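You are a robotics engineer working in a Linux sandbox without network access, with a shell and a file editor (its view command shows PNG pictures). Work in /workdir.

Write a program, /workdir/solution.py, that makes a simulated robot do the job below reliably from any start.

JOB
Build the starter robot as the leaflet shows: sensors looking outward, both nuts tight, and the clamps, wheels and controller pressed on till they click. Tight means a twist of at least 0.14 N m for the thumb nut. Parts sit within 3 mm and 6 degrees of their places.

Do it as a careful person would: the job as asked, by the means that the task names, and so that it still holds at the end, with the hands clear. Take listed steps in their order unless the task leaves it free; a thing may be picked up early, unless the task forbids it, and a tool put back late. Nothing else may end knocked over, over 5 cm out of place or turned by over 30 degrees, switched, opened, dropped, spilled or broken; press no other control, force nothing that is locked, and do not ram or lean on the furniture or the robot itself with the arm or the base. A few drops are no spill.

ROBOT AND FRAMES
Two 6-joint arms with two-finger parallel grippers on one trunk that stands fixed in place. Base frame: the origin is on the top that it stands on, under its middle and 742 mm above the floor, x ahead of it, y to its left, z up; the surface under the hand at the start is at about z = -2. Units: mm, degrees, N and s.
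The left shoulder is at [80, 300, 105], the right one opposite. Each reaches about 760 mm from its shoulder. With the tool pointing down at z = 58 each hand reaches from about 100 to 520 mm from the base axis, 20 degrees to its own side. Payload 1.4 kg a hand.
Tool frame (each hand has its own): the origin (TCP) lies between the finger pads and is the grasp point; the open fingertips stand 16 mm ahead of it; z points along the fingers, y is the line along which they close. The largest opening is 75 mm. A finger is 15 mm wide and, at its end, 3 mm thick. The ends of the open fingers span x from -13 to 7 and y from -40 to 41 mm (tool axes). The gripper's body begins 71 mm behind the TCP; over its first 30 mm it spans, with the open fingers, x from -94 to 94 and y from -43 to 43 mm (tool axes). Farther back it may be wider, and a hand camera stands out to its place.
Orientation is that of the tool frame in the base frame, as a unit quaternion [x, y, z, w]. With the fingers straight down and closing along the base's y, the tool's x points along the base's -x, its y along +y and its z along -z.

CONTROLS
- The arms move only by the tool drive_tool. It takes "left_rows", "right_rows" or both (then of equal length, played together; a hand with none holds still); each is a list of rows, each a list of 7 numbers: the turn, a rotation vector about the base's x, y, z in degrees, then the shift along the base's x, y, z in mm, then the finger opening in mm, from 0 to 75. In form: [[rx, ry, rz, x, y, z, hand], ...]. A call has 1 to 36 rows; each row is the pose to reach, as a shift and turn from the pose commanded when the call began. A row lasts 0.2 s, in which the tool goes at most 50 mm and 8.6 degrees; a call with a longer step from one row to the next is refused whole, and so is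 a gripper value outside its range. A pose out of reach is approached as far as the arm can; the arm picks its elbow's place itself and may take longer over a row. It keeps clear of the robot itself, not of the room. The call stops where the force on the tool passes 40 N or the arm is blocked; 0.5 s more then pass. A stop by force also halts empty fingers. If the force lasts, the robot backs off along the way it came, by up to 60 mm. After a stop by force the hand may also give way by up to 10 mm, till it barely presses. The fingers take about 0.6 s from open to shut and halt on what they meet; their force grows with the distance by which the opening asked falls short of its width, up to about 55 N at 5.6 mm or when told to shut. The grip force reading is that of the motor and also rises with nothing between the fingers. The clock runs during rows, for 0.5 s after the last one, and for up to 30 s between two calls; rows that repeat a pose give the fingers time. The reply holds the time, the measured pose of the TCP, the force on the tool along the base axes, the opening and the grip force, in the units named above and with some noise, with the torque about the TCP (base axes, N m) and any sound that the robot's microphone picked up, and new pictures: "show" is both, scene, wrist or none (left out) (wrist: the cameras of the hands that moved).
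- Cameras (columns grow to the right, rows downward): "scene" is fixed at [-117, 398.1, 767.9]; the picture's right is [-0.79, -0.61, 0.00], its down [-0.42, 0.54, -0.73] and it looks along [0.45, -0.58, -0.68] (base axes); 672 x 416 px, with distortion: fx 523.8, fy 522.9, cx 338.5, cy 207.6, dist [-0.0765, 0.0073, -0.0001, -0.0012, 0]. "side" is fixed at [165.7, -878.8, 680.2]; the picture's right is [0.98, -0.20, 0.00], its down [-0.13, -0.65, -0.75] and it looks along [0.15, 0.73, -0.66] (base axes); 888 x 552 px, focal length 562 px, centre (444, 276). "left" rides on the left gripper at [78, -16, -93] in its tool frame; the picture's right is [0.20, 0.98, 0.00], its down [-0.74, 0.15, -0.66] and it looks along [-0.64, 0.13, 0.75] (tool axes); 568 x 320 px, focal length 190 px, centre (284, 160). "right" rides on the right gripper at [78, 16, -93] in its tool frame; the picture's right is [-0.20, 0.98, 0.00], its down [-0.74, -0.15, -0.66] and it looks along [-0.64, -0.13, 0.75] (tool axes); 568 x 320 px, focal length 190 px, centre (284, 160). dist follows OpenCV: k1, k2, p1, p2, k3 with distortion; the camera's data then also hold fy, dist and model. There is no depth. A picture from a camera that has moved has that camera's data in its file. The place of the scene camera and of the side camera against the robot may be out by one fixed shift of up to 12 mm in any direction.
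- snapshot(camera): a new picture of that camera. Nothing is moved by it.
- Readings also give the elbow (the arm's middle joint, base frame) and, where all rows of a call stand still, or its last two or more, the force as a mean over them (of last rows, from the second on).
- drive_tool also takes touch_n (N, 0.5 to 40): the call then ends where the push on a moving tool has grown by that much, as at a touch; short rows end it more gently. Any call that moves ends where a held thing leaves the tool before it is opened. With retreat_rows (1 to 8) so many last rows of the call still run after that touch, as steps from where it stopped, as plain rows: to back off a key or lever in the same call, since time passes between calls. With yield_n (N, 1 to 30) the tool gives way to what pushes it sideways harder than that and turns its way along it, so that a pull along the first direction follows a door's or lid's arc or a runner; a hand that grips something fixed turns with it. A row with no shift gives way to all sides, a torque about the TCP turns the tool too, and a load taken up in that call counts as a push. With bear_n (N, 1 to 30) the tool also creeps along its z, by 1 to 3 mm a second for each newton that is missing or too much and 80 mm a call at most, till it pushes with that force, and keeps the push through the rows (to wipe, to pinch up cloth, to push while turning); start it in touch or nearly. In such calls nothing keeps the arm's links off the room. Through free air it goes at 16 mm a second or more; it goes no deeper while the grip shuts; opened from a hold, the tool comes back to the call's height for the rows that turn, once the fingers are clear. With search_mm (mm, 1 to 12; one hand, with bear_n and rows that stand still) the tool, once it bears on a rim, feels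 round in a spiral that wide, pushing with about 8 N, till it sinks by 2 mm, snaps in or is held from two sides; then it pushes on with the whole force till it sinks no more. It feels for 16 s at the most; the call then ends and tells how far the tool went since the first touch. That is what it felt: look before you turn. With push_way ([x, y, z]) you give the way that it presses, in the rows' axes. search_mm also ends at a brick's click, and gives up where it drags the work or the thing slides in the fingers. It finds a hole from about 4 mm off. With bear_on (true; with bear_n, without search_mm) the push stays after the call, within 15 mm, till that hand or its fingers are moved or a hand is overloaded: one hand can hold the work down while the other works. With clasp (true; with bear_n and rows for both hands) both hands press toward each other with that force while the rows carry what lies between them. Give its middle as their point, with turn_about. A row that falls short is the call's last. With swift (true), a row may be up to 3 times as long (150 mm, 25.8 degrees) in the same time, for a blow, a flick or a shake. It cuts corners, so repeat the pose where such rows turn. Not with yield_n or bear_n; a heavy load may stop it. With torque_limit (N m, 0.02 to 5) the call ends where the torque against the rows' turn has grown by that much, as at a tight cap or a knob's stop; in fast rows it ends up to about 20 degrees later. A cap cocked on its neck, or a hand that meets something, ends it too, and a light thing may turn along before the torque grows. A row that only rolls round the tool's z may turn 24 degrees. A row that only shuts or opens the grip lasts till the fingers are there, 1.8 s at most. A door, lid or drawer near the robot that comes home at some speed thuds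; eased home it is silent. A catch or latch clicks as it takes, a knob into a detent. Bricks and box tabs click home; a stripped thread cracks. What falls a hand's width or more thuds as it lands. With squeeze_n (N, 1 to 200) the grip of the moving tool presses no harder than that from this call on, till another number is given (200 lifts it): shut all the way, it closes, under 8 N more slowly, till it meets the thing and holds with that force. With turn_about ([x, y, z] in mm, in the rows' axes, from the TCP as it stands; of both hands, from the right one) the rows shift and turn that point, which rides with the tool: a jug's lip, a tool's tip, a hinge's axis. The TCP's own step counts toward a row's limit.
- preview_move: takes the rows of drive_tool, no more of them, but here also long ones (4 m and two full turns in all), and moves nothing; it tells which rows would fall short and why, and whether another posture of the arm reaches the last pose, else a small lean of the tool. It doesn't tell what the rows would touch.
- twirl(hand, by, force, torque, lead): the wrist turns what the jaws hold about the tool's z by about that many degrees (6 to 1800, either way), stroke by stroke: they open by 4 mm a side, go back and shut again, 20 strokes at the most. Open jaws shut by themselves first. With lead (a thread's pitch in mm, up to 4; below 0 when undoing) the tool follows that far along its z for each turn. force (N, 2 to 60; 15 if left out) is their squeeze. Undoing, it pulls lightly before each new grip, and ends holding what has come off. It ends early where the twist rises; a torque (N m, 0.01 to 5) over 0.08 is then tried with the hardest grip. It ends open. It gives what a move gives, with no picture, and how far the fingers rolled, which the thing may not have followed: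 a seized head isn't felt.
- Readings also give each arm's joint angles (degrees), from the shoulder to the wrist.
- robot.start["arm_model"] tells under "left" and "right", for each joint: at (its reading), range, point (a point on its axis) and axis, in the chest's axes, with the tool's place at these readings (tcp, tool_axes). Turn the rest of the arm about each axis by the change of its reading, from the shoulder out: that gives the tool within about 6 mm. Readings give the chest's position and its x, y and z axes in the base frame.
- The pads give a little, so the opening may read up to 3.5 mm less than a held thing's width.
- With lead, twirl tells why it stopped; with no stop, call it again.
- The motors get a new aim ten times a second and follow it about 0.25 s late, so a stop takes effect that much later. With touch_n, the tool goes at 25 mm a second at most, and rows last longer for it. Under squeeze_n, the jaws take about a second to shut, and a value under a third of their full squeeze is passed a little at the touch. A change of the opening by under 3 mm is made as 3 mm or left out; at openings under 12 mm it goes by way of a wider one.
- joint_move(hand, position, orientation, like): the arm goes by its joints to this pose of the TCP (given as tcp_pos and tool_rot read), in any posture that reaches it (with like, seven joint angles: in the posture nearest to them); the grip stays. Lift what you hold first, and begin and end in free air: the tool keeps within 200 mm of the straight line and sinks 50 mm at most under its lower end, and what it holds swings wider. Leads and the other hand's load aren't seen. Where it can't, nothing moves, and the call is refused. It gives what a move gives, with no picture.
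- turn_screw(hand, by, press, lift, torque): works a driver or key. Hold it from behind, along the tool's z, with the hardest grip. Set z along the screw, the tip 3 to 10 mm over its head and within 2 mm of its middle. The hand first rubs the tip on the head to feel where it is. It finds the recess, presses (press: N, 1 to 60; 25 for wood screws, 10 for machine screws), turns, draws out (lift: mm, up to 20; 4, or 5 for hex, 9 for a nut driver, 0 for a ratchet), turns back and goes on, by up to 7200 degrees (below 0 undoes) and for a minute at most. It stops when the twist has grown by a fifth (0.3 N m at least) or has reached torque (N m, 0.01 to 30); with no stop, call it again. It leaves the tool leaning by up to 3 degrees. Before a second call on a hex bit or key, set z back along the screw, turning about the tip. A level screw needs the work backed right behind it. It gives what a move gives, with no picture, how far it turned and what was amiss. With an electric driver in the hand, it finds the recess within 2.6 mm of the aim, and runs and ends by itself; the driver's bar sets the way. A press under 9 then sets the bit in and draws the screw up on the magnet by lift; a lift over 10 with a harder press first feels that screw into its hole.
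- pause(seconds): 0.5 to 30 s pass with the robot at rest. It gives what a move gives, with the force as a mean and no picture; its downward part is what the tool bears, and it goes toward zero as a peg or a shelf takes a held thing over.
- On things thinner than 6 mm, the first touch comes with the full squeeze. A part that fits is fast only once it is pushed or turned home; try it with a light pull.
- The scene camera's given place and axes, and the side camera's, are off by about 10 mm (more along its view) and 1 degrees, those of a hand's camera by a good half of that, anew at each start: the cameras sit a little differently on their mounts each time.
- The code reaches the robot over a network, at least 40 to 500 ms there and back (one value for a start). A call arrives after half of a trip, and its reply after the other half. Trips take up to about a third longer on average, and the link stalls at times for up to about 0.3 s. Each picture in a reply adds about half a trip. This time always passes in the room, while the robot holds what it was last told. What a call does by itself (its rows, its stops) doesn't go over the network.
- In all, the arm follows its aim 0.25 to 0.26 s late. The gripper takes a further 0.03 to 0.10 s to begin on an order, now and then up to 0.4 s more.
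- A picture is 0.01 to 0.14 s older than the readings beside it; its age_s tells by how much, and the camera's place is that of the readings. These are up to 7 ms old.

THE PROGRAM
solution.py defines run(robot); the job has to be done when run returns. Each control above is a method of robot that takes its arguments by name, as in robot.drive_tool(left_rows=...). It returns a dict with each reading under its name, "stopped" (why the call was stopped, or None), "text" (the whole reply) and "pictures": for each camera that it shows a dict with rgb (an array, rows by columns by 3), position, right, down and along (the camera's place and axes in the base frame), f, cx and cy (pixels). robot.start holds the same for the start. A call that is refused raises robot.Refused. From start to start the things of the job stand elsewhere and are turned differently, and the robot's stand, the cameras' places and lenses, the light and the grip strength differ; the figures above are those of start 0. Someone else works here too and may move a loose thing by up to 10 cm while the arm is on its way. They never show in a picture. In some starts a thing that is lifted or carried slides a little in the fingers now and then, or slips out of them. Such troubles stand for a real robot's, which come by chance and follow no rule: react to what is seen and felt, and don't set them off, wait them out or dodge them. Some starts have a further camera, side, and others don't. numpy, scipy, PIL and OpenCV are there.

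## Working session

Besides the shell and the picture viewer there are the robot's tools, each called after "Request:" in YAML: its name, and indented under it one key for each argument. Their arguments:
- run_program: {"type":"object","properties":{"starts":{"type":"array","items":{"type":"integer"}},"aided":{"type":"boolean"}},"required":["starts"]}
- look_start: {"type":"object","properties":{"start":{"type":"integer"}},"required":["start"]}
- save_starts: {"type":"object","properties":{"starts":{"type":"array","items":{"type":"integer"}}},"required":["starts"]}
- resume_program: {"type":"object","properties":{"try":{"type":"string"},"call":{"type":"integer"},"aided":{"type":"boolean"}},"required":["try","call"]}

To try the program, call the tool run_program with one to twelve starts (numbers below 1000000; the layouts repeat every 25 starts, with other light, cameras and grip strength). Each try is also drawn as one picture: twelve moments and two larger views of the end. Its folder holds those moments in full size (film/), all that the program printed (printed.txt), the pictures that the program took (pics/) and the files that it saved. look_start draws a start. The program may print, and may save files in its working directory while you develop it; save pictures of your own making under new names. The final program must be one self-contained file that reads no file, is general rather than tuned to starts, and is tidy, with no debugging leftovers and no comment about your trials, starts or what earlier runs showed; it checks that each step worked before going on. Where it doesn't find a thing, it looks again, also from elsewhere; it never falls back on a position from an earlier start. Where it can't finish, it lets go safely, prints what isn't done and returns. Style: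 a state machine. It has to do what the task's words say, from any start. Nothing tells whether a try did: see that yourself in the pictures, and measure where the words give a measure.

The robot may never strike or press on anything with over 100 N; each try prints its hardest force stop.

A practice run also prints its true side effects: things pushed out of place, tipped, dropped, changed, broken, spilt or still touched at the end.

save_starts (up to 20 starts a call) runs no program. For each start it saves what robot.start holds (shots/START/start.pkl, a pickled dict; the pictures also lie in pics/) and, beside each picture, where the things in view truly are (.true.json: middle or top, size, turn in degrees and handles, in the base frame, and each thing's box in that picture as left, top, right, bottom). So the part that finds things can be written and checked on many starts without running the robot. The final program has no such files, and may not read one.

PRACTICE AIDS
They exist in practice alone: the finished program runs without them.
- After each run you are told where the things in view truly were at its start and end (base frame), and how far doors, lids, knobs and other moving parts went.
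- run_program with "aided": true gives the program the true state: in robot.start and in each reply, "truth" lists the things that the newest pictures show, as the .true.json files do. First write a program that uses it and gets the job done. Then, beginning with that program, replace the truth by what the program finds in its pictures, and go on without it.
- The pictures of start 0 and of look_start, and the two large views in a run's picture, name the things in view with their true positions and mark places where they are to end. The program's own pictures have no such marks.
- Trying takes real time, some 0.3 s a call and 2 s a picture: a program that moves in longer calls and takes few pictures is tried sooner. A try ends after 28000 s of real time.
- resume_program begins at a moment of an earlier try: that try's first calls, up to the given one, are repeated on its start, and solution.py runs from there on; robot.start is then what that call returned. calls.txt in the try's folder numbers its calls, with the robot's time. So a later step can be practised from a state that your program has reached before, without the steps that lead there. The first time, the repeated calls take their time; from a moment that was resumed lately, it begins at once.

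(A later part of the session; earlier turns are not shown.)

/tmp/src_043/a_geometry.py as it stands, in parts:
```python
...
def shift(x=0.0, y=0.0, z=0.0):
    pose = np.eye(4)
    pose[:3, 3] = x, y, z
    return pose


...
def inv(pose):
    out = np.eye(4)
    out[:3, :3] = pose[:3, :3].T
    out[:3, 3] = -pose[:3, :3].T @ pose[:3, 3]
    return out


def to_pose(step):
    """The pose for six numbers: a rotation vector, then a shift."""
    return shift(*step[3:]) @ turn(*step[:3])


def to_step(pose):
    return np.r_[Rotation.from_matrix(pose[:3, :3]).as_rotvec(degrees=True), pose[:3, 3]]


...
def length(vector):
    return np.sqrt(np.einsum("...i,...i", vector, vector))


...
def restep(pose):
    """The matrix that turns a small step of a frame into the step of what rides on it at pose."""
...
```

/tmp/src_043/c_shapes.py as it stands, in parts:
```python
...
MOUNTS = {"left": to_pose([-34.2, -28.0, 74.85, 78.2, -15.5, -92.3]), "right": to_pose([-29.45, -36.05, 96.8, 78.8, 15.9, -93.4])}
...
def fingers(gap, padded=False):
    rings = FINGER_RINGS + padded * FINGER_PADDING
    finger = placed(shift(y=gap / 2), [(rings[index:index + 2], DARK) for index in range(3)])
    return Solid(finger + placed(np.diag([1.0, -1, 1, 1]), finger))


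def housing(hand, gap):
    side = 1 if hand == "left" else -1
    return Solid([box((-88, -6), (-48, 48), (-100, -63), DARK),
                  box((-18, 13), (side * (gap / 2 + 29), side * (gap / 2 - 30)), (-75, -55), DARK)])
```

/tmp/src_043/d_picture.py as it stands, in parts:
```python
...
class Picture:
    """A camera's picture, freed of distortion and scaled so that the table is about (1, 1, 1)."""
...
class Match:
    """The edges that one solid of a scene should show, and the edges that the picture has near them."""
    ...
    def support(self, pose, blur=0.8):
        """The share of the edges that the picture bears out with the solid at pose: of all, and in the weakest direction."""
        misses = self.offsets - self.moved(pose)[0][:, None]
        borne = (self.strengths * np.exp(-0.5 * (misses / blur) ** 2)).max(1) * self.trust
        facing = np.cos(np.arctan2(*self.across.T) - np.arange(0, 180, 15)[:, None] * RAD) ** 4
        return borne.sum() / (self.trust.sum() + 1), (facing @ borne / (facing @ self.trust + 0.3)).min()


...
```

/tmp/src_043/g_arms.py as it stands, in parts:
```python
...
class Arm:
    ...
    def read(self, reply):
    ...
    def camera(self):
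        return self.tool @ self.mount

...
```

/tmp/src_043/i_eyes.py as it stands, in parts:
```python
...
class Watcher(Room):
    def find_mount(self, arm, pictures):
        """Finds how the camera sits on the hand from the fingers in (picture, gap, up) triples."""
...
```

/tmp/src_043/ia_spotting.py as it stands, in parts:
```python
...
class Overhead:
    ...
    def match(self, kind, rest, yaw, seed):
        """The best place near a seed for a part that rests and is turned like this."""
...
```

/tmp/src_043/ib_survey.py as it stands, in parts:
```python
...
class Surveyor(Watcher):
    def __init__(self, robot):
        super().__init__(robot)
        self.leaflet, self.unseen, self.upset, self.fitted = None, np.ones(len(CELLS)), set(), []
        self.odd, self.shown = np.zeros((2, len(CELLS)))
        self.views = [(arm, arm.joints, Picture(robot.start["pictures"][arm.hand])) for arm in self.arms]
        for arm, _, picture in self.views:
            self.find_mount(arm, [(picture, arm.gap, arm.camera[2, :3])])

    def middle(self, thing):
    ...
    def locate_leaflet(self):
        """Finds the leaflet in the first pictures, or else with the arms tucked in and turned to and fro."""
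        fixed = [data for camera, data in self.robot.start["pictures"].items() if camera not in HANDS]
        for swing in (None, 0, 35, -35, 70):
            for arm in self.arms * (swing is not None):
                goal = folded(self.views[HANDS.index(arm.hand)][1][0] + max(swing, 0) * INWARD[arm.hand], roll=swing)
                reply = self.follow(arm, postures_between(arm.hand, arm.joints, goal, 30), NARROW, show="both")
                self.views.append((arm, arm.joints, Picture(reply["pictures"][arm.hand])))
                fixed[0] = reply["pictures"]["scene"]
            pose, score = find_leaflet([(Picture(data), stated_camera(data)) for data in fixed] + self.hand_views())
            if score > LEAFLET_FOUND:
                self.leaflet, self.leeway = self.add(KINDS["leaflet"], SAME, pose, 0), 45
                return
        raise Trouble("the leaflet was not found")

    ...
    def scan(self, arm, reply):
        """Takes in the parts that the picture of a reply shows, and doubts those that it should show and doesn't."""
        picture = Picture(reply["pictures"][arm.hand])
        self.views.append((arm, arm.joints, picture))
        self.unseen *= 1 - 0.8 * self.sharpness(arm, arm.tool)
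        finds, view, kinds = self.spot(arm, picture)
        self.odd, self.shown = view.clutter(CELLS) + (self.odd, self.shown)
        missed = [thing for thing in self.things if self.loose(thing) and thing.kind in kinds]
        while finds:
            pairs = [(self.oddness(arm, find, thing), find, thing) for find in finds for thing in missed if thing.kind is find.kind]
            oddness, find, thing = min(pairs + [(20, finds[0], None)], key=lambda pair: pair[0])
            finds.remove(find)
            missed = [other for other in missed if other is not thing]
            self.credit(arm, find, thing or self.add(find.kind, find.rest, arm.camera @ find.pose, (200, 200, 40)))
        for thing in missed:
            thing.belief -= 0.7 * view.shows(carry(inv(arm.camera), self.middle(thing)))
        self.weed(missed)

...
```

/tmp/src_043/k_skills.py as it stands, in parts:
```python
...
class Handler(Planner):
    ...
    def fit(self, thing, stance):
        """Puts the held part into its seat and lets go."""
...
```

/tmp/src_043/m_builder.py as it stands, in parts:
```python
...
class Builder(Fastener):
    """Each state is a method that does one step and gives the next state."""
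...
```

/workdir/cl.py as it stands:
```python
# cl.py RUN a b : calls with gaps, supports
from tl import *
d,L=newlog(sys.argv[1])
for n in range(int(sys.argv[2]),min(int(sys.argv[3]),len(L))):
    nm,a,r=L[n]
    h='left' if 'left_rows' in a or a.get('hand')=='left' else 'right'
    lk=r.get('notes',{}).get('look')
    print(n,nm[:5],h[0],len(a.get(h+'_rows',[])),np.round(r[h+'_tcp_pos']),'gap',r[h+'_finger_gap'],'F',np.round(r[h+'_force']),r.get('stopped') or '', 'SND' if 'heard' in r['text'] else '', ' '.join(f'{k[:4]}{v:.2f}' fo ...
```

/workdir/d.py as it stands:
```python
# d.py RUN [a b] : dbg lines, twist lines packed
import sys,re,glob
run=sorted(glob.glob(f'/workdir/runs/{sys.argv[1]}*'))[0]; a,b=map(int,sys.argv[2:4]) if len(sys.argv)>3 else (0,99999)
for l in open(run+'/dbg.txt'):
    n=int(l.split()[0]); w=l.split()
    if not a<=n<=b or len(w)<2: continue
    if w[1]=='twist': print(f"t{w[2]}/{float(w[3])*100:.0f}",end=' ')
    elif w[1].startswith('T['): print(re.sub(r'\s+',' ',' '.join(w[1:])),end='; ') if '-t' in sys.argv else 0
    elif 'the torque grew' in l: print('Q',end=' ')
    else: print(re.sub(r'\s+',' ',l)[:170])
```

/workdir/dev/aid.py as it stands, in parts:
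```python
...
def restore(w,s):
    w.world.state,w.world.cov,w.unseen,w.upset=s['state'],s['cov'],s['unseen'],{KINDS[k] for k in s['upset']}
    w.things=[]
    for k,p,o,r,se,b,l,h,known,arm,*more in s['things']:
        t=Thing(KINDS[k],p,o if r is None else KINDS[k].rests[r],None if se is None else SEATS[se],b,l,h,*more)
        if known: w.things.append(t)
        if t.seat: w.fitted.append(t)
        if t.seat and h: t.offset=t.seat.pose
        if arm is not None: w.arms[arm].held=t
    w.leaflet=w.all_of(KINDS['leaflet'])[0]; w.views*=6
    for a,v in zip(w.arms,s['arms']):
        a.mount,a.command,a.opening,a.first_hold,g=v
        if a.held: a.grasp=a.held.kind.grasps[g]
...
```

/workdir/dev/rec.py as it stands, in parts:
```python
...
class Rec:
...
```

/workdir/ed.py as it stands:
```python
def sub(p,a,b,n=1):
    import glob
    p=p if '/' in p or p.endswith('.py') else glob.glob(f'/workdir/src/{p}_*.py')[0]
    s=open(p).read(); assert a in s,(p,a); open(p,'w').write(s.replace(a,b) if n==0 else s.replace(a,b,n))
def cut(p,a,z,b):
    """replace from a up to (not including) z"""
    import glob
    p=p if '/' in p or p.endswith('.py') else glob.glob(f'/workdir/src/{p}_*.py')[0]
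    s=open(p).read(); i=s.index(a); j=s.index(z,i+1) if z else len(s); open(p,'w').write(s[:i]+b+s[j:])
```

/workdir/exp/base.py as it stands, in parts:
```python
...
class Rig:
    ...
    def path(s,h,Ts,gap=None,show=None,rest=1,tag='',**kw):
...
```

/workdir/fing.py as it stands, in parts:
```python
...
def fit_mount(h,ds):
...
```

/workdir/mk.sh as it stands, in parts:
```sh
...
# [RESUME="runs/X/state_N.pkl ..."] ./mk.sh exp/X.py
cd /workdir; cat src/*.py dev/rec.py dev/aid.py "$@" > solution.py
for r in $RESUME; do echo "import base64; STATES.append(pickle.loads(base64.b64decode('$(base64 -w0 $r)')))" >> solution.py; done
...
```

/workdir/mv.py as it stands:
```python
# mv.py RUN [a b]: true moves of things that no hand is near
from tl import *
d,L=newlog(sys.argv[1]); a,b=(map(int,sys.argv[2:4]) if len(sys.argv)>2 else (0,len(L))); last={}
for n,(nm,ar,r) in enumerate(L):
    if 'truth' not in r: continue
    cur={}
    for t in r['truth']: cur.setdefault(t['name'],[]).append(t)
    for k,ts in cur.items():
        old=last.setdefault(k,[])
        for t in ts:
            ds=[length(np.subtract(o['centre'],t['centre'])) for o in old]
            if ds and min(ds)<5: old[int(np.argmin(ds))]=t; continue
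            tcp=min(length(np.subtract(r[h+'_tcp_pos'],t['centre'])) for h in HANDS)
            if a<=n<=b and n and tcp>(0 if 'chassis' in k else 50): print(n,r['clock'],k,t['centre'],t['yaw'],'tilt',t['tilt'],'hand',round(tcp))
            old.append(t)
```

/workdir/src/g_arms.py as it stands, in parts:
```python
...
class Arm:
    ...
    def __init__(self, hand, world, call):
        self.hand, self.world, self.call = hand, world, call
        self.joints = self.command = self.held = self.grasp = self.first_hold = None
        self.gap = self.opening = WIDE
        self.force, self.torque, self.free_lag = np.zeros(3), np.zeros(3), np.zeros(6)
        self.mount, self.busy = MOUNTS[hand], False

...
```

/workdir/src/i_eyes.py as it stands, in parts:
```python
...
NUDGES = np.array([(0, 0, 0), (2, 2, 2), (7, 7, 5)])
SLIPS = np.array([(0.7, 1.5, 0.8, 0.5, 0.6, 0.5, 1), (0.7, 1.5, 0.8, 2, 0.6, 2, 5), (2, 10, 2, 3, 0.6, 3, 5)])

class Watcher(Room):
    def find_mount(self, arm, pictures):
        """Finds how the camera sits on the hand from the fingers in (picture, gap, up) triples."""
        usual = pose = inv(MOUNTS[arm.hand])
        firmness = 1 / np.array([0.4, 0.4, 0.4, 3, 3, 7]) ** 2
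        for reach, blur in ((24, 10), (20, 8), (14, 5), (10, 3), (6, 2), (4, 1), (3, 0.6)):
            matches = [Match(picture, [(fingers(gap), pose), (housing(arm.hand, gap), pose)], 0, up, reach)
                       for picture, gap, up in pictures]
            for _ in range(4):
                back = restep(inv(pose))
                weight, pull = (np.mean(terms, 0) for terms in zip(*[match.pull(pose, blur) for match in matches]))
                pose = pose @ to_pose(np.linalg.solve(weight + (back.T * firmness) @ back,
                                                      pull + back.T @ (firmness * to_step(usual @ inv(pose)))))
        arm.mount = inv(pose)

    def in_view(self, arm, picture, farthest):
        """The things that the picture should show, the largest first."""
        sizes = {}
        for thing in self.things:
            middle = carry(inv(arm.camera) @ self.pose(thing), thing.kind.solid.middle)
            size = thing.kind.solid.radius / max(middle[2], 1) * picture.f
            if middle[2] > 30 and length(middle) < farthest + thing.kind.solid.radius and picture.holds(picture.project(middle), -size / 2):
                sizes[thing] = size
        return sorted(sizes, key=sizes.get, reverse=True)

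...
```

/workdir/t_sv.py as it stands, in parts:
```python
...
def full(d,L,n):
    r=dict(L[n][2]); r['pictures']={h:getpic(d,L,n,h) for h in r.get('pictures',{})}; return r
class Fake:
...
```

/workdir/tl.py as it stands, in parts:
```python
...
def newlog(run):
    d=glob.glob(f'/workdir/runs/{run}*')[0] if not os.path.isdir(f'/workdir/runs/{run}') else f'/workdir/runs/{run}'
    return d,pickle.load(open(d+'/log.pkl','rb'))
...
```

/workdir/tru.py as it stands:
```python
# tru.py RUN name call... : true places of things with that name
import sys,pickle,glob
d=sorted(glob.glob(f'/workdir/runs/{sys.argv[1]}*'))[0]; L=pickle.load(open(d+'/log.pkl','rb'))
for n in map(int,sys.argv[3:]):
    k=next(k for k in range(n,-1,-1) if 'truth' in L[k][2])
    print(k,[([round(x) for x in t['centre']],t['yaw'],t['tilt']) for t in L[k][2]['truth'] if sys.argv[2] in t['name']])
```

```bash
cd /workdir && python3 - <<'E'
from ed import *
cut('i',"    def find_mount(self","    def in_view",'''    def fit_mount(self, arm, guess):
        """How well the fingers are seen in the arm's first pictures, and how the camera then sits on the hand."""
        usual, pose, firmness = inv(MOUNTS[arm.hand]), inv(guess), 1 / np.array([0.4, 0.4, 0.4, 5, 5, 10]) ** 2
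        for reach, blur in ((20, 8), (14, 5), (10, 3), (6, 2), (4, 1), (3, 0.6)):
            matches = [Match(picture, [(fingers(gap), pose), (housing(arm.hand, gap), pose)], 0, up, reach)
                       for picture, gap, up in arm.samples]
            for _ in range(4):
                back = restep(inv(pose))
                weight, pull = (np.mean(terms, 0) for terms in zip(*[match.pull(pose, blur) for match in matches]))
                pose = pose @ to_pose(np.linalg.solve(weight + (back.T * firmness) @ back,
                                                      pull + back.T @ (firmness * to_step(usual @ inv(pose)))))
        return np.mean([match.support(pose)[0] for match in matches]), inv(pose)

    def picture(self, arm, reply):
        """The picture of a hand's camera in a reply; the first few also tell how that camera is mounted."""
        picture = Picture(reply["pictures"][arm.hand])
        if len(arm.samples) < 6:
            arm.samples.append((picture, arm.gap, arm.camera[2, :3]))
            guesses = [arm.mount] + [MOUNTS[arm.hand] @ shift(*slip) for slip in MOUNT_SLIPS] * (len(arm.samples) < 4)
            arm.mount = max((self.fit_mount(arm, guess) for guess in guesses), key=lambda fit: fit[0])[1]
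        return picture

''')
sub('i',"SLIPS = np","MOUNT_SLIPS = [(0, 0, 0), *itertools.product((-4, 4), (-5, 5), (-9, 9))]\nSLIPS = np")
sub('i','''        picture = Picture(reply["pictures"][arm.hand])
        things = self.in_view''','''        picture = self.picture(arm, reply)
        things = self.in_view''')
sub('src/ib_survey.py','''        self.views = [(arm, arm.joints, Picture(robot.start["pictures"][arm.hand])) for arm in self.arms]
        for arm, _, picture in self.views:
            self.find_mount(arm, [(picture, arm.gap, arm.camera[2, :3])])
''','''        self.views = [(arm, arm.joints, self.picture(arm, robot.start)) for arm in self.arms]
''')
sub('src/ib_survey.py','''self.views.append((arm, arm.joints, Picture(reply["pictures"][arm.hand])))''','''self.views.append((arm, arm.joints, self.picture(arm, reply)))''')
sub('src/ib_survey.py','''picture = Picture(reply["pictures"][arm.hand])''','''picture = self.picture(arm, reply)''')
sub('g',"self.mount, self.busy = MOUNTS[hand], False","self.mount, self.samples, self.busy = MOUNTS[hand], [], False")
sub('dev/aid.py',"        a.mount,a.command,a.opening,a.first_hold,g=v","        a.mount,a.command,a.opening,a.first_hold,g=v; a.samples*=6")
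E
cat > t_mount.py <<'E'
from off import *
import glob,sys
for r in sorted(glob.glob('runs/'+sys.argv[1])):
    run=os.path.basename(r); d,L=newlog(run); t=time.time(); t_sv.REC=Rec(Fake(full(d,L,0))); w=Builder(t_sv.REC)
    for arm in w.arms:
        ns=[n for n,e in enumerate(L) if isinstance(e[2],dict) and e[2].get('notes',{}).get('look',[0])[0]==arm.hand]
        ms=[arm.mount]
        if len(ns)<5: continue
        for n in ns[:5]:
            arm.read(L[n][2]); w.picture(arm,full(d,L,n)); ms.append(arm.mount)
        s=w.fit_mount(arm,arm.mount)[0]
        arm.samples=[]
        for n in ns[:60:6]:
            arm.read(L[n][2]); arm.samples.append((Picture(full(d,L,n)['pictures'][arm.hand]),arm.gap,arm.camera[2,:3]))
        s1,m1=w.fit_mount(arm,arm.mount)
        print(run[9:],arm.hand[0],round(s,2),round(s1,2),np.array([length(to_step(inv(m1)@m)[3:]) for m in ms]),to_step(inv(m1)@ms[-1])[3:],round(time.time()-t),flush=True)
E
(python3 t_mount.py '043_start[12]*' > /tmp/a.txt &  python3 t_mount.py '043_start[03-9]*' > /tmp/b.txt; wait); cat /tmp/a.txt /tmp/b.txt
```

```text
13 l 0.59 0.51 [0.8 0.3 0.2 0.2 0.2 0.1] [ 0.1  0.  -0.1] 4
13 r 0.51 0.73 [1.2 0.8 0.8 0.8 0.8 0.8] [-0.7 -0.3 -0.1] 7
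14 l 0.64 0.76 [0.4 0.1 0.1 0.1 0.1 0.1] [-0.  -0.1  0. ] 4
14 r 0.62 0.5 [0.5 0.3 0.3 0.2 0.2 0.3] [-0.2 -0.2  0. ] 7
19 l 0.68 0.58 [0.4 0.1 0.1 0.1 0.2 0.2] [-0.1  0.1 -0.1] 4
19 r 0.61 0.53 [1.  0.7 0.6 0.6 0.5 0.5] [-0.4 -0.2 -0.2] 8
2 l 0.62 0.78 [1.1 1.1 1.1 1.2 1.1 1.2] [ 0.9 -0.6 -0.5] 4
2 r 0.59 0.55 [0.7 0.5 0.3 0.3 0.3 0.3] [-0.3 -0.1  0.1] 7
20 l 0.62 0.62 [0.3 0.3 0.4 0.4 0.4 0.5] [-0.5  0.2  0. ] 4
20 r 0.59 0.56 [22.1  1.2  0.1  0.1  0.1  0.1] [ 0.1 -0.  -0.1] 8
22 l 0.58 0.51 [0.8 0.9 0.9 0.8 0.8 0.8] [ 0.6 -0.1 -0.4] 4
22 r 0.63 0.52 [0.2 0.3 0.4 0.4 0.4 0.4] [0.4 0.  0.2] 8
24 r 0.76 0.69 [0.9 0.7 0.6 0.6 0.5 0.5] [-0.4 -0.2 -0.2] 4
0 l 0.59 0.5 [0.8 0.6 0.4 0.4 0.4 0.4] [ 0.2  0.3 -0.1] 4
0 r 0.61 0.49 [1.  0.7 0.6 0.6 0.5 0.5] [-0.3 -0.3 -0.2] 8
37 l 0.55 0.58 [33.3  0.4  0.4  0.3  0.2  0.2] [-0.1 -0.1  0.1] 4
37 r 0.47 0.46 [0.5 0.2 0.2 0.3 0.2 0.2] [ 0.1 -0.2  0.1] 7
4 l 0.6 0.61 [0.4 0.5 0.5 0.4 0.4 0.3] [-0.3 -0.1  0.1] 4
4 r 0.64 0.75 [0.8 0.5 0.5 0.4 0.4 0.4] [ 0.3 -0.   0.3] 7
6 l 0.65 0.6 [0.7 0.3 0.4 0.3 0.3 0.2] [-0.1  0.2 -0.1] 4
6 r 0.58 0.42 [0.6 0.4 0.4 0.4 0.4 0.4] [-0.3  0.  -0.2] 7
8 l 0.62 0.55 [0.7 0.4 0.5 0.5 0.5 0.4] [ 0.4 -0.  -0.2] 5
8 r 0.63 0.62 [0.4 0.4 0.2 0.2 0.3 0.3] [ 0.2  0.1 -0. ] 7
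```

```bash
cd /workdir && python3 - <<'E'
from ed import *
sub('i',"for picture, gap, up in arm.samples]","for picture, gap, up in arm.samples[len(arm.samples) > 2:]]")
E
python3 d.py 043_start8 170 262 | cut -c1-130; for r in runs/043*; do echo -n "${r##*_}: "; awk '/ plan wheel/{n=$1;a=0;w=0} / above/{a++} /wiggled/{w++} / fitted wheel/{if(n){printf "%d calls(%d,%d) ",$1-n,a,w; n=0}}' $r/dbg.txt; echo; done
```

```text
170 fitted clamp True 0.3 0.82 T[293, 137, 20]-71/0 [-1 -1 0]/0 
170 plan wheel 0 left [311.9 363.1] [331.3 90.7] [0, 0] 
181 picked -0.8 [-0. -0.1 0.2 0.4 0.1 0.7] 
190 above [-0.1 -0.3 0. 14. -1. 0.8] T[293, 137, 20]-71/0 [14 -1 -1]/90 
191 in [-0.1 -0.8 -0.2 11.3 0.5 0.9] [ 0. -1.9 3.1] T[293, 137, 20]-71/0 [11 0 -1]/89 
192 in [ 0. -1. -0.3 11.2 0.5 0.9] [ 0.6 -2.9 4.6] T[293, 137, 20]-71/0 [11 0 -1]/89 
201 wiggled [ 1.1 -1.8 -0.5 11.7 0.7 -0.4] [ 0.1 -3.1 13.4] T[293, 137, 20]-71/0 [11 0 -1]/90 
202 in [ 0.4 -0.2 -0.9 9.5 1.4 0.7] [ 0. -1.3 4.3] T[292, 138, 20]-70/0 [11 1 -1]/91 
203 in [ 0.3 -0.7 -0.8 9.4 1.3 0.7] [ 0.3 -2. 3.1] T[292, 138, 20]-70/0 [10 2 -1]/90 
208 wiggled [ 1.3 -1.1 -0.6 9.1 -1.1 0.5] [ 2.1 -1.8 3.2] T[292, 138, 20]-70/0 [ 9 1 -1]/90 
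209 in [ 0.7 -1. -0.6 8.9 0.9 0.6] [-0.5 -0.8 3. ] T[292, 138, 20]-70/0 [ 9 1 -1]/90 
216 above [ 0. 0.4 -0. 9.9 0.9 0.1] T[292, 138, 20]-70/0 [10 2 -1]/92 
217 in [ 0.4 -0.3 -0.1 9.3 1. 0.1] [-0.5 -0.4 5.1] T[292, 138, 20]-70/0 [10 2 -1]/91 
221 wiggled [ 1.3 -0.6 -0.3 10.1 -1.4 0.4] [ 1.2 -0.1 4.2] T[292, 138, 20]-70/0 [ 9 1 -1]/91 
222 in [ 0.9 -0.5 -0.2 9.3 0.8 0.3] [-1. 1.1 4.9] T[292, 138, 20]-70/0 [10 2 -1]/91 
225 wiggled [ 0.9 -0.7 -0.3 10.5 -1. 0.6] [ 1.2 -1.1 4.9] T[292, 138, 20]-70/0 [ 9 1 -1]/91 
226 in [ 0.6 -0.6 -0.1 9.3 0.9 0.4] [-0.3 0.1 5.2] T[292, 138, 20]-70/0 [10 2 -1]/91 
227 in [ 0.6 -0.6 -0. 9.4 0.9 0.3] [ 0.2 -0.2 4.9] T[292, 138, 20]-70/0 [10 2 -1]/91 
234 above [ 0.2 -0.2 0.1 13.2 0.6 0.2] T[292, 138, 20]-70/0 [13 2 -1]/91 
235 in [ 0.6 -1.4 -0.4 12.8 0.6 0.4] [ 1.1 -0.5 0.9] T[292, 138, 20]-70/0 [13 2 -1]/90 
244 wiggled [ 1. -2.3 -0.5 12.4 -1.2 0.6] [ 0.3 -1.9 11.9] T[292, 138, 20]-70/0 [13 1 -1]/90 
245 in [-0.1 -1.8 -0.5 13.8 -1.5 1.7] [-0.1 1.5 0.3] T[292, 138, 20]-70/0 [15 0 -1]/90 
254 wiggled [-0.3 -1.9 -0.3 11.6 -1.7 3.3] [ 0. -0.2 11.9] T[292, 138, 20]-70/0 [15 0 -1]/90 
255 in [-0.3 -1.8 -0.2 12. -1.6 4. ] [-0.1 0.9 3.1] T[292, 138, 20]-70/0 [15 0 -1]/90 
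262 above [ 0.2 -0.6 -0. 13. -1.3 4.1] T[292, 138, 20]-70/0 [16 -1 -1]/91 
start0: 23 calls(1,1) 22 calls(1,0) 
start13: 36 calls(1,2) 21 calls(1,0) 
start14: 40 calls(1,2) 21 calls(1,0) 
start19: 60 calls(2,4) 21 calls(1,0) 
start2: 
start20: 
start22: 21 calls(1,0) 20 calls(1,0) 
start24: 
start37: 22 calls(1,0) 33 calls(1,2) 
start4: 
start6: 
start8: 
```

```bash
cd /workdir && for r in runs/04[03]*; do awk -v r=${r##*/} '/ plan wheel/{n=1} / above| in \[/{if(n&&$NF!="-")print r,$0} / fitted wheel/{n=0}' $r/dbg.txt; done | grep -v 043_start8 | tr -s ' ' | sed 's/T\[[^]]*\][^ ]*//; s/_start/_/; s/\[ /[/g' | awk '{k=$1; $1="";$2="";$4="";$5="";$6=""; if(k!=p||$3=="above")printf "\n%s",k; p=k; $3="|"; printf "%s",$0}' | tr -s ' ' | sed 's/\] \[[-0-9.]* [-0-9.]* \([-0-9.]*\) *\] / F\1 /g; s/\/[0-9]*//g' | cut -c1-210
```

```text
040_0 | -15.4 -0.4 -0.4] [-15 -1 -1] | -5.3 -0.1 0.  F0.5 [-5 0 -1] | -2.4 -0.5 0.1 F0. [-2 -1 -1] | -2.3 -0.7 -0.1 F0.7 [-2 -1 -1]
040_12 | -10.6 0.4 0.2] [-12 -1 -1] | -6.7 -0.2 0.2 F2.9 [-7 -1 -1] | -2.4 -0.2 -0.1 F2.5 [-2 0 -1] | -0.7 -0.7 -0.3 F1.7 [-2 0 -1]
040_8 | 16.7 -0.2 0.4] [16 0 -1] | 4. -0.8 0.2 F1.9 [4 -2 -1] | 2.3 -0.6 0.1 F2.4 [2 0 -1] | 2.3 -0.8 0.1 F2.3 [2 -1 -1]
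043_0 | 15.7 -0. -0.4] [16 0 -1] | 9.7 -1.2 -0.1 F-0.7 [10 -2 -1] | 8.9 -0.5 -0.2 F1.6 [9 0 -1] | 3.3 0. -0.7 F2.2 [3 0 -1]
043_13 | -13.9 0.2 -0.6] [-15 0 -1] | -7.9 -0.2 -0.4 F1.5 [-7 -1 -1] | -3.4 0.5 0.3 F-0.9 [-5 0 0] | -2.3 0. -0.4 F1.6 [-2 0 -1] | -2. -0.2 -0.2 F-0.2 [-2 -1 -1]
043_14 | 12.1 0.7 0.2] [13 0 -1] | 9.7 -0.5 0.1 F1.5 [10 -1 -1] | 9.7 -0.8 0.3 F0.8 [10 -1 -1] | 9.7 -0.7 0.3 F0.3 [10 -1 -1] | 9.7 0.2 0.4 F0.1 [11 0 -1]
043_14 | 10.8 0.1 0.7] [11 -1 -1] | 9.8 -0.9 0.6 F-0.5 [10 -1 -1] | 9.8 -0.9 0.5 F1.4 [10 -1 -1] | 9.7 -0.4 0.3 F0.5 [10 0 -1] | 9.7 0.2 0.1 F0.9 [10 2 -1]
043_14 | 12. 0.1 0.2] [13 2 -1] | 11.6 -0.2 0.4 F4.6 [12 1 -1] | 10.8 -0.1 0.7 F4.9 [12 1 -1] | 9.5 -0.5 0.5 F4.4 [10 -1 -1]
043_14 | 12.2 0.8 0.9] [13 0 -1] | 12.4 0.6 1.  F3.2 [13 0 -1] | 11. 0.8 2.3 F3.3 [12 0 -1] | 11.4 0.9 2.4 F3. [13 0 -1] | 10.4 0.6 2.3 F3.1 [12 0 -1] | 10.3 0.4 2.3 F3.4 [12 0 -1]
043_14 | 11.9 0.3 2.1] [13 0 -1] | 11.7 0.4 2.2 F8. [13 0 -1] | 9.2 -0.4 2.7 F8.8 [10 -1 -1] | 9.1 -0.5 2.7 F7.2 [10 0 -1] | 9. -0.1 2.6 F7.6 [11 1 -1]
043_14 | 9.4 1. 2.7] [11 1 -1]
043_14 | 13. 0.1 -0.8] [13 0 -1] | 10.4 -0.3 0.4 F-0.8 [10 -1 0] | 10.4 -0.4 0.5 F-0.6 [11 -1 0] | 10.4 -0.6 0.3 F0.1 [9 0 0] | 10.4 -0.1 -0.4 F-0.3 [11 0 -1]
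043_14 | 12.9 -0.8 0.6] [13 -1 1] | 10.5 -0.4 1.2 F-0.5 [10 -1 1] | 10.5 0.1 -0.2 F-0.2 [9 0 0] | 10.6 0.5 -0.3 F-0.7 [10 1 -1] | 10.9 1.9 2.3 F0.5 [11 2 2]
043_14 | 13.2 4.8 4.5] [12 6 5] | 11.4 2.8 5.8 F-0.5 [11 2 6] | 11.6 2.8 5.6 F-0.7 [12 3 6] | 11.4 1.9 3.2 F-0.9 [11 1 3] | 12.2 3.2 5.1 F-1. [12 3 5]
043_14 | 12.3 -0.6 -0.4] [13 -1 -1] | 6.5 -0.1 -0.4 F1.2 [8 -1 -1] | 2.3 -0.5 -0.3 F-0.3 [4 -1 -1] | 0.9 -0.6 -0.3 F0.5 [2 -1 -1]
043_19 | 11.6 0.4 -0.3] [10 1 0] | 10.5 0.7 -0.1 F0.1 [10 1 0] | 10. 0.8 0.1 F2.7 [9 1 0] | 7.4 0.3 -0.1 F-0.4 [8 0 0] | 5.6 -0.4 -0.9 F1.9 [5 0 0]
043_19 | 12.5 0.5 -0.9] [11 2 0] | 12.3 0.4 -0.7 F2. [11 2 0] | 7.9 -0.2 -0.3 F-1.1 [7 -1 0] | 6.9 0.3 -0.3 F0.9 [6 0 0] | 5.6 0.4 -0.2 F1.5 [5 -1 0] | 5.2 -0.1 -0.8 F0.5 [4 1 0] | 2.6 0.2 0.1 F-0.8 [2 0 0] | 2
043_22 | -14.5 -0.7 0.1] [-14 -2 0] | -3.1 0.2 0.  F0.5 [-2 0 0] | -2.8 -0.3 -0.1 F1.2 [-3 0 0]
043_37 | 15.2 0.1 0.1] [16 -1 -1] | 12. -0.9 0.1 F0.9 [12 -1 0] | 7.6 -0.5 -0.3 F0.4 [9 -1 -1] | 7.5 -0.3 -0.2 F1.1 [9 -1 -1] | 5.7 0.4 1.1 F2.9 [6 0 -1] | 5.1 0.5 1.1 F3.6 [5 0 -1]
```

```bash
cd /workdir && python3 d.py 043_start2 0 135 | cut -c1-130 | sed -n '5,50p'; python3 d.py 043_start13 | grep -v "^[0-9]* \(in\|above\|wiggled\|pushed\) " | cut -c1-130 | grep -A12 -m1 -B4 "Lost('the sensor"
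```

```text
16 plan motor 6 right [ 241.4 -219.4] [304.3 -84.4] [0, 0] 
29 picked -0.7 [-0. -0.4 0. -0.6 -0.2 -0.2] 
35 above [-0.2 0. -0. 1.2 -0.2 13. ] T[354, -81, 24]135/0 [ 2 -1 13]/90 
36 in [ 0.4 -0.1 0.1 2. 0.2 5.9] [ 0.7 0.1 -0.5] T[354, -81, 24]135/0 [ 3 -1 6]/90 
37 in [ 0.3 -0.4 0.2 1.7 0.5 3.8] [-0.5 0.4 1.9] T[354, -81, 24]135/0 [3 1 4]/90 
38 in [ 0.4 -0.7 0.1 1.4 0.2 3.3] [-1.7 -0.3 2. ] T[354, -81, 24]135/0 [3 1 4]/89 
40 pushed [ 0.9 -1.1 0.2 0.5 -0.4 1.6] 15 T[352, -79, 27]135/6 [2 0 0]/89 
42 release 3.0 0.0 
43 fitted motor True -2.5 0.37 T[354, -81, 24]136/0 [4 0 3]/81 
43 plan motor 9 right [ 426.9 -202. ] [ 330.2 -116.9] [-11, -11] 
52 picked -0.7 [ 0. -0.2 -0. 0.3 -0.1 -0.7] 
58 above [ 0.2 -0.1 0.2 -1.5 -0. 11.7] T[354, -81, 24]136/0 [-1 0 11]/90 
59 in [ 0.1 0.1 -0.2 -0.9 -0.1 7.8] [ 0. -0.4 0.3] T[354, -81, 24]136/0 [1 0 8]/90 
60 in [-0.1 0.7 0.6 -0.7 -1. 6.1] [ 0.5 0.4 -0.1] T[352, -79, 24]134/0 [ 1 -2 5]/89 
61 in [-0. 0.5 0.4 -0.6 0.3 3.3] [1.4 0.4 0.7] T[350, -77, 24]134/0 [ 0 -1 3]/89 
62 in [-0.3 0.7 -0.2 -0.8 0.5 2.5] [ 1.2 -0.4 1.7] T[350, -76, 24]134/0 [-1 -1 2]/89 
64 pushed [-0.1 1.2 -0.4 -0.9 0.1 -0.4] 15 T[350, -76, 24]134/0 [ 0 0 -1]/89 
66 release 2.0 0.4 
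67 fitted motor True 0.5 0.5 T[350, -77, 24]133/0 [0 0 0]/89 
67 plan clamp 27 right [ 519.2 -354.7] [ 335. -256.9] [-34, 34] 
79 picked -0.9 [ 0. 0.2 0. 2.5 -0.2 3.6] 
84 set 0.5 
85 release 9.0 0.0 
87 plan clamp 2 right [ 335.3 -253.9] [ 330.1 -116.3] [0, 0] 
98 picked -0.5 [ 0.1 -0.1 0. 0.2 -0.3 1.5] 
102 above [ 0.2 0. 0.2 0. 0. 18.5] T[350, -77, 24]133/0 [ 0 0 19]/0 
103 in [-0. 0. 0.1 -0. -0.1 11.9] [-0.7 0.7 0. ] T[350, -77, 24]133/0 [ 0 0 12]/1 
104 in [-0.2 -0.2 0.3 0.5 -0.2 7.7] [ 0.3 0.6 -0.7] T[349, -77, 24]133/0 [0 0 8]/1 
105 in [-0.2 -0.1 0.6 -0.1 -0.1 3.1] [ 1.2 -0.1 0.3] T[349, -77, 24]133/0 [0 1 3]/1 
106 in [-0.5 0.1 0.2 -0.3 -0.5 2.1] [ 1.3 -0.3 3.5] T[349, -77, 24]133/0 [0 1 3]/1 
108 release 5.199999999999999 0.0 
109 fitted clamp False 1.6 0.73 T[350, -80, 24]134/0 [0 0 1]/0 
118 > heard: snap 
119 pressed 32 [0.3 0.4 1.9] T[349, -81, 24]134/0 [1 0 0]/0 
120 fitted clamp True 0.1 0.71 T[349, -81, 24]134/0 [1 0 0]/0 
120 plan clamp 40 right [201.3 -75.2] [ 335. -250.] [0, 0] 
129 picked -0.9 [ 0. 0.1 0. 0.9 -0.3 2. ] 
134 set 0.8 
135 release 8.0 -0.1 
331 plan sensor 13 left [298.1 42.2] [410. 475.] [0, 0] 
340 picked -0.9 [-0.1 -0.2 0.1 0.3 0.3 -0.9] 
345 set 0.7 
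346 release 10.0 0.2 
348 TROUBLE Lost('the sensor is not where it was') [('deliver', 2418), ('set_down', 2030), ('watch', 1944)] 
357 > right hand out of reach, approached as far as the arm can: row 32 (row 32: the arm would meet the robot's body; short by 4.0
373 TROUBLE Unhandy('no hand can take the sensor') [('choose', 2387), ('plan', 1918)] 
385 dragged [22. 0. 0.] [ 18.2 -0.3 -11.1] 
386 TROUBLE Lost('the sensor is not where it was') [('draw_near', 2437), ('drag', 2059), ('watch', 1944)] 
389 TROUBLE Unhandy('no hand can take the sensor') [('choose', 2387), ('plan', 1918)] 
401 dragged [22. 0. 0.] [ 16.7 -1. -11. ] 
402 TROUBLE Unhandy('no hand can take the sensor') [('choose', 2387), ('plan', 1918)] 
403 TROUBLE Lost('the sensor is not where it was') [('draw_near', 2437), ('drag', 2050), ('straddle', 1954), ('watch', 1944)] 
404 TROUBLE Unhandy('no hand can take the sensor') [('choose', 2387), ('plan', 1918)] 
416 dragged [22. 0. 0.] [10. 1.1 -0.4] 
417 TROUBLE Unhandy('no hand can take the sensor') [('choose', 2387), ('plan', 1918)] 
427 dragged [22. 0. 0.] [12.4 -1. -1.1] 
```

```bash
cd /workdir && sed -n 14,23p src/c_shapes.py; cat > t_q.py <<'E'
import glob,re,numpy as np,collections
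R=collections.defaultdict(list)
for r in sorted(glob.glob('runs/04[0-3]*')+glob.glob('runs/03[6-9]*')):
    try: ls=open(r+'/dbg.txt').read().split('\n')
    except Exception: continue
    on=False; side=None; last=None
    for l in ls:
        w=l.split()
        if len(w)<2: continue
        if w[1]=='plan':
            on=w[2]=='motor'; goal=[float(x) for x in re.findall(r'\[([^\]]*)\]',l)[1].split()]
        if on and w[1] in('in','pushed','wiggled') and 'T[' in l:
            b=re.findall(r'\[([^\]]*)\]',l); e=[float(x) for x in b[0].split()]
            m=re.search(r'T\[([^\]]*)\](-?\d+)/(\d+) \[([^\]]*)\]/(\d+)',l)
            if not m: continue
            c=[float(x) for x in m[1].split(',')]; a=np.radians(float(m[2])); side=np.sign((goal[0]-c[0])*np.cos(a)+(goal[1]-c[1])*np.sin(a)); t=[int(x) for x in m[4].split()]
            cur=(e[3]*side,e[5],t[0]*side,t[1],t[2],int(m[3]))
            if w[1]=='pushed' and last:
                ok=t[2]<=1 and int(m[3])<2
                R[int(last[2])].append(f"{'' if ok else 'X'}{last[0]:.1f}h{last[4]}"+('' if ok else f"({cur[2]:.0f},{cur[3]},{cur[4]})"))
            last=cur
for k in sorted(R): print(k,len(R[k]),' '.join(R[k]))
E
python3 t_q.py
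```

```text
CHASSIS = Solid(paired([rod(*POSTS[2], 5, (0, PLATE - 3.5), DARK, 6)]) + placed(shift(z=PLATE), [
    prism([(-45.9, 59.5), (-45.9, -43.5), (-29.9, -59.5), (29.9, -59.5), (45.9, -43.5), (45.9, 59.5)], (-3.5, 0), BLUE),
    box((-5.75, 5.75), (AXLE - 11.05, AXLE + 11.05), (0, 9.5), BLUE),
    *placed(shift(y=-17.45), rim(22.5, 11.5, 2.3, (0, 4.3), BLUE)),
    *[piece for slot in SLOTS for piece in placed(slot, rim(7.2, 2.75, 2.6, (0, 7.9), BLUE))],
    *paired([*[box(xs, (AXLE + side * 8.4, AXLE + side * 11.15), (0, 6.8), BLUE)
               for xs in ((5.75, 16.4), (31.6, 45.5)) for side in (-1, 1)],
             box((42.4, 45.5), (AXLE - 8.4, AXLE + 8.4), (0, 5.1), BLUE),
             rod(*POSTS[0], 2.4, (0, 29), STEEL, 10), cone(*POSTS[0], (2.4, 1.3), (29, 31), STEEL, 10),
             rod(*POSTS[2], 2.4, (0, 35), STEEL, 10), cone(*POSTS[2], (2.4, 1.5), (35, 37.3), STEEL, 10)])]))
-1 4 1.4h2 -3.4h2 X-0.7h3(-1,0,2) X-0.6h2(-1,0,2)
0 48 0.4h3 -0.6h0 -0.5h3 -0.3h3 -0.4h3 0.4h2 X-0.9h5(0,0,6) X-0.7h5(0,0,4) X-0.2h5(1,1,5) X0.3h4(1,1,4) X0.9h6(1,0,6) X1.0h6(1,0,5) X1.5h6(1,0,5) X0.2h4(-0,0,2) X0.4h3(-0,0,3) X0.0h2(-0,1,2) X-0.1h2(1,-1,2) X1.1h4(0,0,4) X1.2h4(0,0,4) X1.2h4(-1,-1,4) -0.7h2 -0.8h1 -0.5h3 0.6h0 -0.8h5 1.0h2 X1.1h2(1,0,3) X0.4h3(-0,0,3) 0.6h3 -0.1h3 -0.0h2 0.2h2 -0.1h2 -0.3h3 0.1h1 -0.7h3 1.3h3 2.1h1 0.2h1 -0.1h4 0.6h2 -0.0h3 X-0.5h3(0,0,3) X-0.1h3(0,0,2) X0.5h3(-0,1,3) X0.1h3(-0,0,3) -0.7h1 0.4h2
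1 14 -0.3h4 X0.7h6(1,-1,4) X1.4h4(0,0,4) 1.0h3 0.4h2 X1.1h2(0,0,3) X1.5h2(1,0,3) X0.7h3(-0,0,3) X0.5h3(-0,0,3) X0.4h3(-1,0,3) 0.8h2 1.2h1 1.5h-1 0.5h2
2 5 2.1h5 X1.2h5(1,0,4) X0.6h5(1,0,0) 1.2h5 X2.7h4(3,0,4)
3 2 X1.8h3(3,0,4) X1.4h4(2,0,0)
```

```bash
cd /workdir && python3 d.py 043_start37 | awk '/plan battery/{p=1} /plan sensor/{p=0} p' | cut -c1-130 | tail -12; python3 mv.py 043_start37 | grep -i batt | cut -c1-300; for k in motor battery sensor spacer deck clamp wheel controller nut; do echo -n "$k: "; grep -h "fitted $k" runs/04[0-3]*/dbg.txt | awk '$4=="True"||$3=="nut"{print $6}' | sort -n | awk '{a[NR]=$1} END{for(i=1;i<=NR&&i<=8;i++)printf "%s ",a[i]; print "... med",a[int(NR/2)+1],"n",NR}'; done
```

```text
301 > stopped in row 11 (left hand): the force on the tool passed its limit at 48 N (the readings are from after the stop); the co
302 > stopped in row 4 (left hand): the force on the tool passed its limit at 48 N (the readings are from after the stop); the com
313 picked -0.7 [ 0. -0.1 0. -0.3 -0.1 -1.9] 
314 > stopped in row 32 (left hand): the force on the tool passed its limit at 40 N (the readings are from after the stop); the co
315 > stopped in row 5 (left hand): the force on the tool passed its limit at 40 N (the readings are from after the stop); the com
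316 > left hand out of reach, approached as far as the arm can: row 9 (row 9: the arm would meet the other arm; short by 3.0 mm an
326 above [ 0. -0. 0. 0.4 0.5 6.2] T[413, -90, 20]-172/0 [2 1 6]/0 
327 in [-0.1 0.3 0. -0.9 -0.3 2.3] [0.2 0.1 0.1] T[413, -90, 20]-172/0 [1 0 2]/0 
328 in [-0.2 0.6 0.1 -2.3 -0.9 2.4] [ 0.9 -0.7 0.5] T[413, -90, 20]-172/0 [-1 -1 2]/1 
330 pushed [ 0. 0. 0.2 -0.9 -0.3 1. ] 6 T[413, -90, 20]-172/0 [ 0 -1 1]/0 
332 release 4.0 0.2 
333 fitted battery True -0.3 0.8 T[413, -90, 20]-172/0 [ 0 -1 -1]/0 
988 2213.6 yellow battery [169.0, 327.0, 3.0] -21.0 tilt 0 hand 113
motor: 0.26 0.37 0.4 0.45 0.46 0.46 0.46 0.47 ... med 0.52 n 34
battery: 0.68 0.73 0.79 0.8 0.8 0.8 0.8 0.82 ... med 0.8 n 13
sensor: 0.48 0.49 0.49 0.51 0.51 0.52 0.53 0.53 ... med 0.57 n 21
spacer: 0.23 0.35 0.4 0.41 0.42 0.42 0.43 0.43 ... med 0.59 n 56
deck: 0.38 0.43 0.44 0.46 0.48 0.52 0.54 0.55 ... med 0.55 n 14
clamp: 0.5 0.51 0.53 0.58 0.62 0.64 0.64 0.64 ... med 0.67 n 21
wheel: 0.47 0.48 0.5 0.55 0.56 0.56 0.62 0.64 ... med 0.64 n 17
controller: 0.52 0.57 0.58 0.65 ... med 0.58 n 4
nut: 0.49 0.5 0.51 0.52 0.53 0.54 0.54 0.55 ... med 0.56 n 19
```

```bash
cd /workdir && python3 cl.py 043_start37 296 303 | cut -c1-150;  python3 cl.py 043_start37 313 318 | cut -c1-120; python3 d.py 043_start37 900 1100 | cut -c1-140 | tail -22; python3 tru.py 043_start37 battery 333 500 600 700 800 900 970 985 988; python3 tru.py 043_start37 chassis 900 985 988;  python3 tru.py 043_start37 deck 985 988; python3 cl.py 043_start37 984 988 | cut -c1-100
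```

```text
296 drive r 1 [ 385. -122.   35.] gap 63.3 F [-1.  1.  2.]   
297 drive r 7 [ 384. -123.   73.] gap 63.3 F [-0. -0. -1.]   sens0.48 spac0.56 cont0.43 whee0.55 chas0.49
298 joint r 0 [ 384. -123.   73.] gap 63.3 F [2. 1. 1.]   
299 drive r 3 [ 384. -124.   88.] gap 63.3 F [-1.  0. -1.]   
300 drive l 36 [ 63. 451. 181.] gap 13.7 F [1. 0. 0.]   
301 drive l 16 [ 26. 428. 167.] gap 13.7 F [ 1. -3.  0.] stopped in row 11 (left hand): the force on the tool passed its limit at 48 N (the readings a
302 drive l 7 [ 26. 428. 167.] gap 13.7 F [ 1. -3. -0.] stopped in row 4 (left hand): the force on the tool passed its limit at 48 N (the readings are
313 drive r 3 [112.  58.  64.] gap 21.3 F [ 0.  1. -1.]   batt0.59 deck0.09
314 drive l 36 [-90. 442. 231.] gap 13.7 F [0. 1. 0.] stopped in row 32 (left hand): the force on the tool passed its li
315 drive l 7 [-93. 441. 226.] gap 13.7 F [-2. -0.  0.] stopped in row 5 (left hand): the force on the tool passed its l
316 drive l 36 [-82. 379. 341.] gap 13.7 F [ 0. -0. -2.]   
t5/4 t5/4 t13/26 940 TROUBLE Unhandy('no hand can take the nut') [('choose', 2387), ('plan', 1918)] 
953 dragged [-42. 0. 0.] [-42.9 -2.5 -15.2] 
954 TROUBLE Unhandy('no hand can take the nut') [('choose', 2387), ('plan', 1918)] 
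966 dragged [-40.6 -10.9 0. ] [-47.4 -4. -18.6] 
967 TROUBLE Lost('the nut is not where it was') [('draw_near', 2437), ('drag', 2059), ('watch', 1944)] 
980 TROUBLE Unhandy('no hand can take the nut') [('choose', 2387), ('plan', 1918)] 
991 dragged [-40.6 -10.9 0. ] [-39.9 -5. -14.5] 
992 TROUBLE Unhandy('no hand can take the nut') [('choose', 2387), ('plan', 1918)] 
1004 dragged [-42. 0. 0.] [-42.2 -2.6 -17.7] 
1005 TROUBLE Lost('the nut is not where it was') [('draw_near', 2437), ('drag', 2059), ('watch', 1944)] 
1024 TROUBLE Unhandy('no hand can take the nut') [('choose', 2387), ('plan', 1918)] 
1032 TROUBLE Trouble('something keeps the fingers from the nut') [('draw_near', 2437), ('drag', 2050), ('straddle', 1959)] 
1034 TROUBLE Unhandy('no hand can take the nut') [('choose', 2387), ('plan', 1918)] 
1036 TROUBLE Unhandy('no hand can take the nut') [('choose', 2387), ('plan', 1918)] 
1036 TROUBLE Unhandy('no hand can take the nut') [('choose', 2387), ('plan', 1918)] 
1036 TROUBLE Unhandy('no hand can take the nut') [('choose', 2387), ('plan', 1918)] 
1036 TROUBLE Unhandy('no hand can take the nut') [('choose', 2387), ('plan', 1918)] 
333 [([410, -72, 16], 8.0, 0)]
500 [([410, -71, 16], 11.0, 0)]
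600 [([408, -76, 16], 16.0, 0)]
700 [([411, -77, 16], 16.0, 0)]
800 [([410, -76, 15], 16.0, 1)]
900 [([409, -76, 15], 15.0, 0)]
970 []
985 []
988 [([169, 327, 3], -21.0, 0)]
900 [([414, -93, 20], -165.0, 0)]
985 []
988 [([405, -52, 20], -168.0, 0)]
985 []
988 [([411, -80, 36], -168.0, 0)]
984 drive r 4 [ 728. -290.   35.] gap 0.0 F [-2.  0.  0.]   nut0.51
985 drive r 5 [ 732. -287.   28.] gap 0.0 F [-1. -0.  0.]   
986 drive r 1 [ 732. -287.   24.] gap 0.0 F [ 1. -1.  0.]   
987 drive r 2 [ 732. -286.   28.] gap 0.0 F [-5. -1. -0.]   Traceback (most recent call last):
  File "/workdir/cl.py", line 8, in <module>
    print(n,nm[:5],h[0],len(a.get(h+'_rows',[])),np.round(r[h+'_tcp_pos']),'gap',r[h+'_finger_gap'],'F',np.round(r[h+'_force']),r.get('stopped') or '', 'SND' if 'heard' in r['text'] else '', ' '.join(f'{k[:4]}{v:.2f}' for k,_,v in lk[3] if v is not None) if lk else '')
                                                          ~^^^^^^^^^^^^^^
KeyError: 'left_tcp_pos'
```

```bash
cd /workdir && ls runs/043_start37 | grep -v state_ | tr '\n' ' '; cat dev/rec.py | sed -n 1,26p | cut -c1-200; cat exp/b2.py; python3 tru.py 043_start37 chassis $(seq 936 4 988) | uniq | tr '\n' ' '; echo; python3 tru.py 043_start37 battery $(seq 936 4 988) | uniq| tr '\n' ' '; echo;  python3 cl.py 043_start37 968 982 | cut -c1-100; grep -n "heard" runs/043_start37/dbg.txt | tail -3
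```

```text
calls.txt dbg.txt film film.png log.pkl pics printed.txt solution.py 

import pickle, time, traceback
class Rec:
    def __init__(s, robot):
        s.r=robot; s.start=robot.start
        for h in ('left','right'):
            if h not in s.start['pictures']: s.start['pictures'][h]=robot.snapshot(camera=h)['pictures'][h]
        s.Refused=robot.Refused; s.log=[]; s.keep('start',{},robot.start)
    def keep(s,name,args,r):
        d={k:v for k,v in r.items() if k!='pictures'}
        d['pictures']={c:{k:v for k,v in p.items() if k!='rgb'} for c,p in r.get('pictures',{}).items()}
        s.log.append((name,args,d))
    def __getattr__(s,name):
        def f(**a):
            try: r=getattr(s.r,name)(**a)
            except s.Refused as e:
                s.log.append((name,a,{'refused':str(e)})); raise
            s.keep(name,a,r); return r
        return f
def run(robot):
    global REC
    REC=Rec(robot)
    try: main(REC)
    except Exception as e: print("CRASH",repr(e)[:150],[(f.name,f.lineno) for f in traceback.extract_tb(e.__traceback__)][-5:])
    finally: pickle.dump(REC.log,open('log.pkl','wb'))
def main(robot):
    w=Builder(robot)
    c=[t['centre'][:2] for t in robot.start.get('truth',[]) if 'chassis' in t['name']]
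    if c and any(length(np.subtract(c[0],p))<3 for p in globals().get('LATE',[])):
        SEATS[:]=[s for s in SEATS if s.kind.name not in ('motor','clamp','wheel','sensor')]
    w.build(w.choose if resume(w) else w.orient)
    print('home',sum(t.home for t in w.fitted),'of',len(SEATS),'calls',N())
936 [([414, -93, 20], -166.0, 0)] 940 [([409, -56, 27], -165.0, 6)] 944 [([405, -52, 20], -168.0, 0)] 948 [([405, -52, 20], -168.0, 0)] 952 [([405, -52, 20], -168.0, 0)] 956 [([405, -52, 20], -168.0, 0)] 960 [([405, -52, 20], -168.0, 0)] 964 [([405, -52, 20], -168.0, 0)] 968 [] 972 [] 976 [] 980 [] 984 [] 988 [([405, -52, 20], -168.0, 0)] 
936 [([409, -76, 15], 15.0, 0)] 940 [([404, -39, 23], 15.0, 5)] 944 [([200, 314, 91], 27.0, 55)] 948 [([200, 313, 91], 27.0, 55)] 952 [([200, 313, 91], 27.0, 55)] 956 [([200, 313, 90], 27.0, 55)] 960 [([200, 313, 90], 26.0, 55)] 964 [([200, 313, 90], 26.0, 56)] 968 [] 972 [] 976 [] 980 [] 984 [] 988 [([169, 327, 3], -21.0, 0)] 
968 joint r 0 [ 684. -281.   38.] gap 0.0 F [ 0. -0. -1.]   
969 drive r 6 [ 658. -277.   73.] gap 0.0 F [ 5. -0.  0.]   
970 drive r 28 [ 647. -318.  112.] gap 14.1 F [ 0. -0.  0.]   
971 drive r 26 [ 646. -313.  102.] gap 14.1 F [1. 0. 1.]   
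972 drive r 11 [ 646. -319.  107.] gap 14.1 F [-2.  0.  0.]   
973 drive r 14 [ 648. -316.  107.] gap 14.1 F [-1.  0. -0.]   
974 drive r 8 [ 630. -167.  101.] gap 14.1 F [-4. -2. -2.]   
975 drive r 22 [ 553. -312.  102.] gap 14.1 F [2. 0. 1.]   
976 drive r 11 [ 646. -319.  110.] gap 14.1 F [-2.  0.  0.]   
977 drive r 11 [ 646. -313.   97.] gap 14.1 F [1. 0. 0.]   
978 drive r 20 [ 647. -319.  110.] gap 14.1 F [-1.  1. -1.]   
979 drive r 11 [ 648. -317.  104.] gap 14.1 F [-0.  0.  0.]   
980 drive r 9 [ 631. -167.  111.] gap 14.1 F [-1. -1. -0.]   
981 drive r 9 [ 701. -294.   60.] gap 0.0 F [-0.  0. -1.]   nut0.65
58:206    > heard: snap
71:239    > heard: snap
90:295    > heard: snap
```

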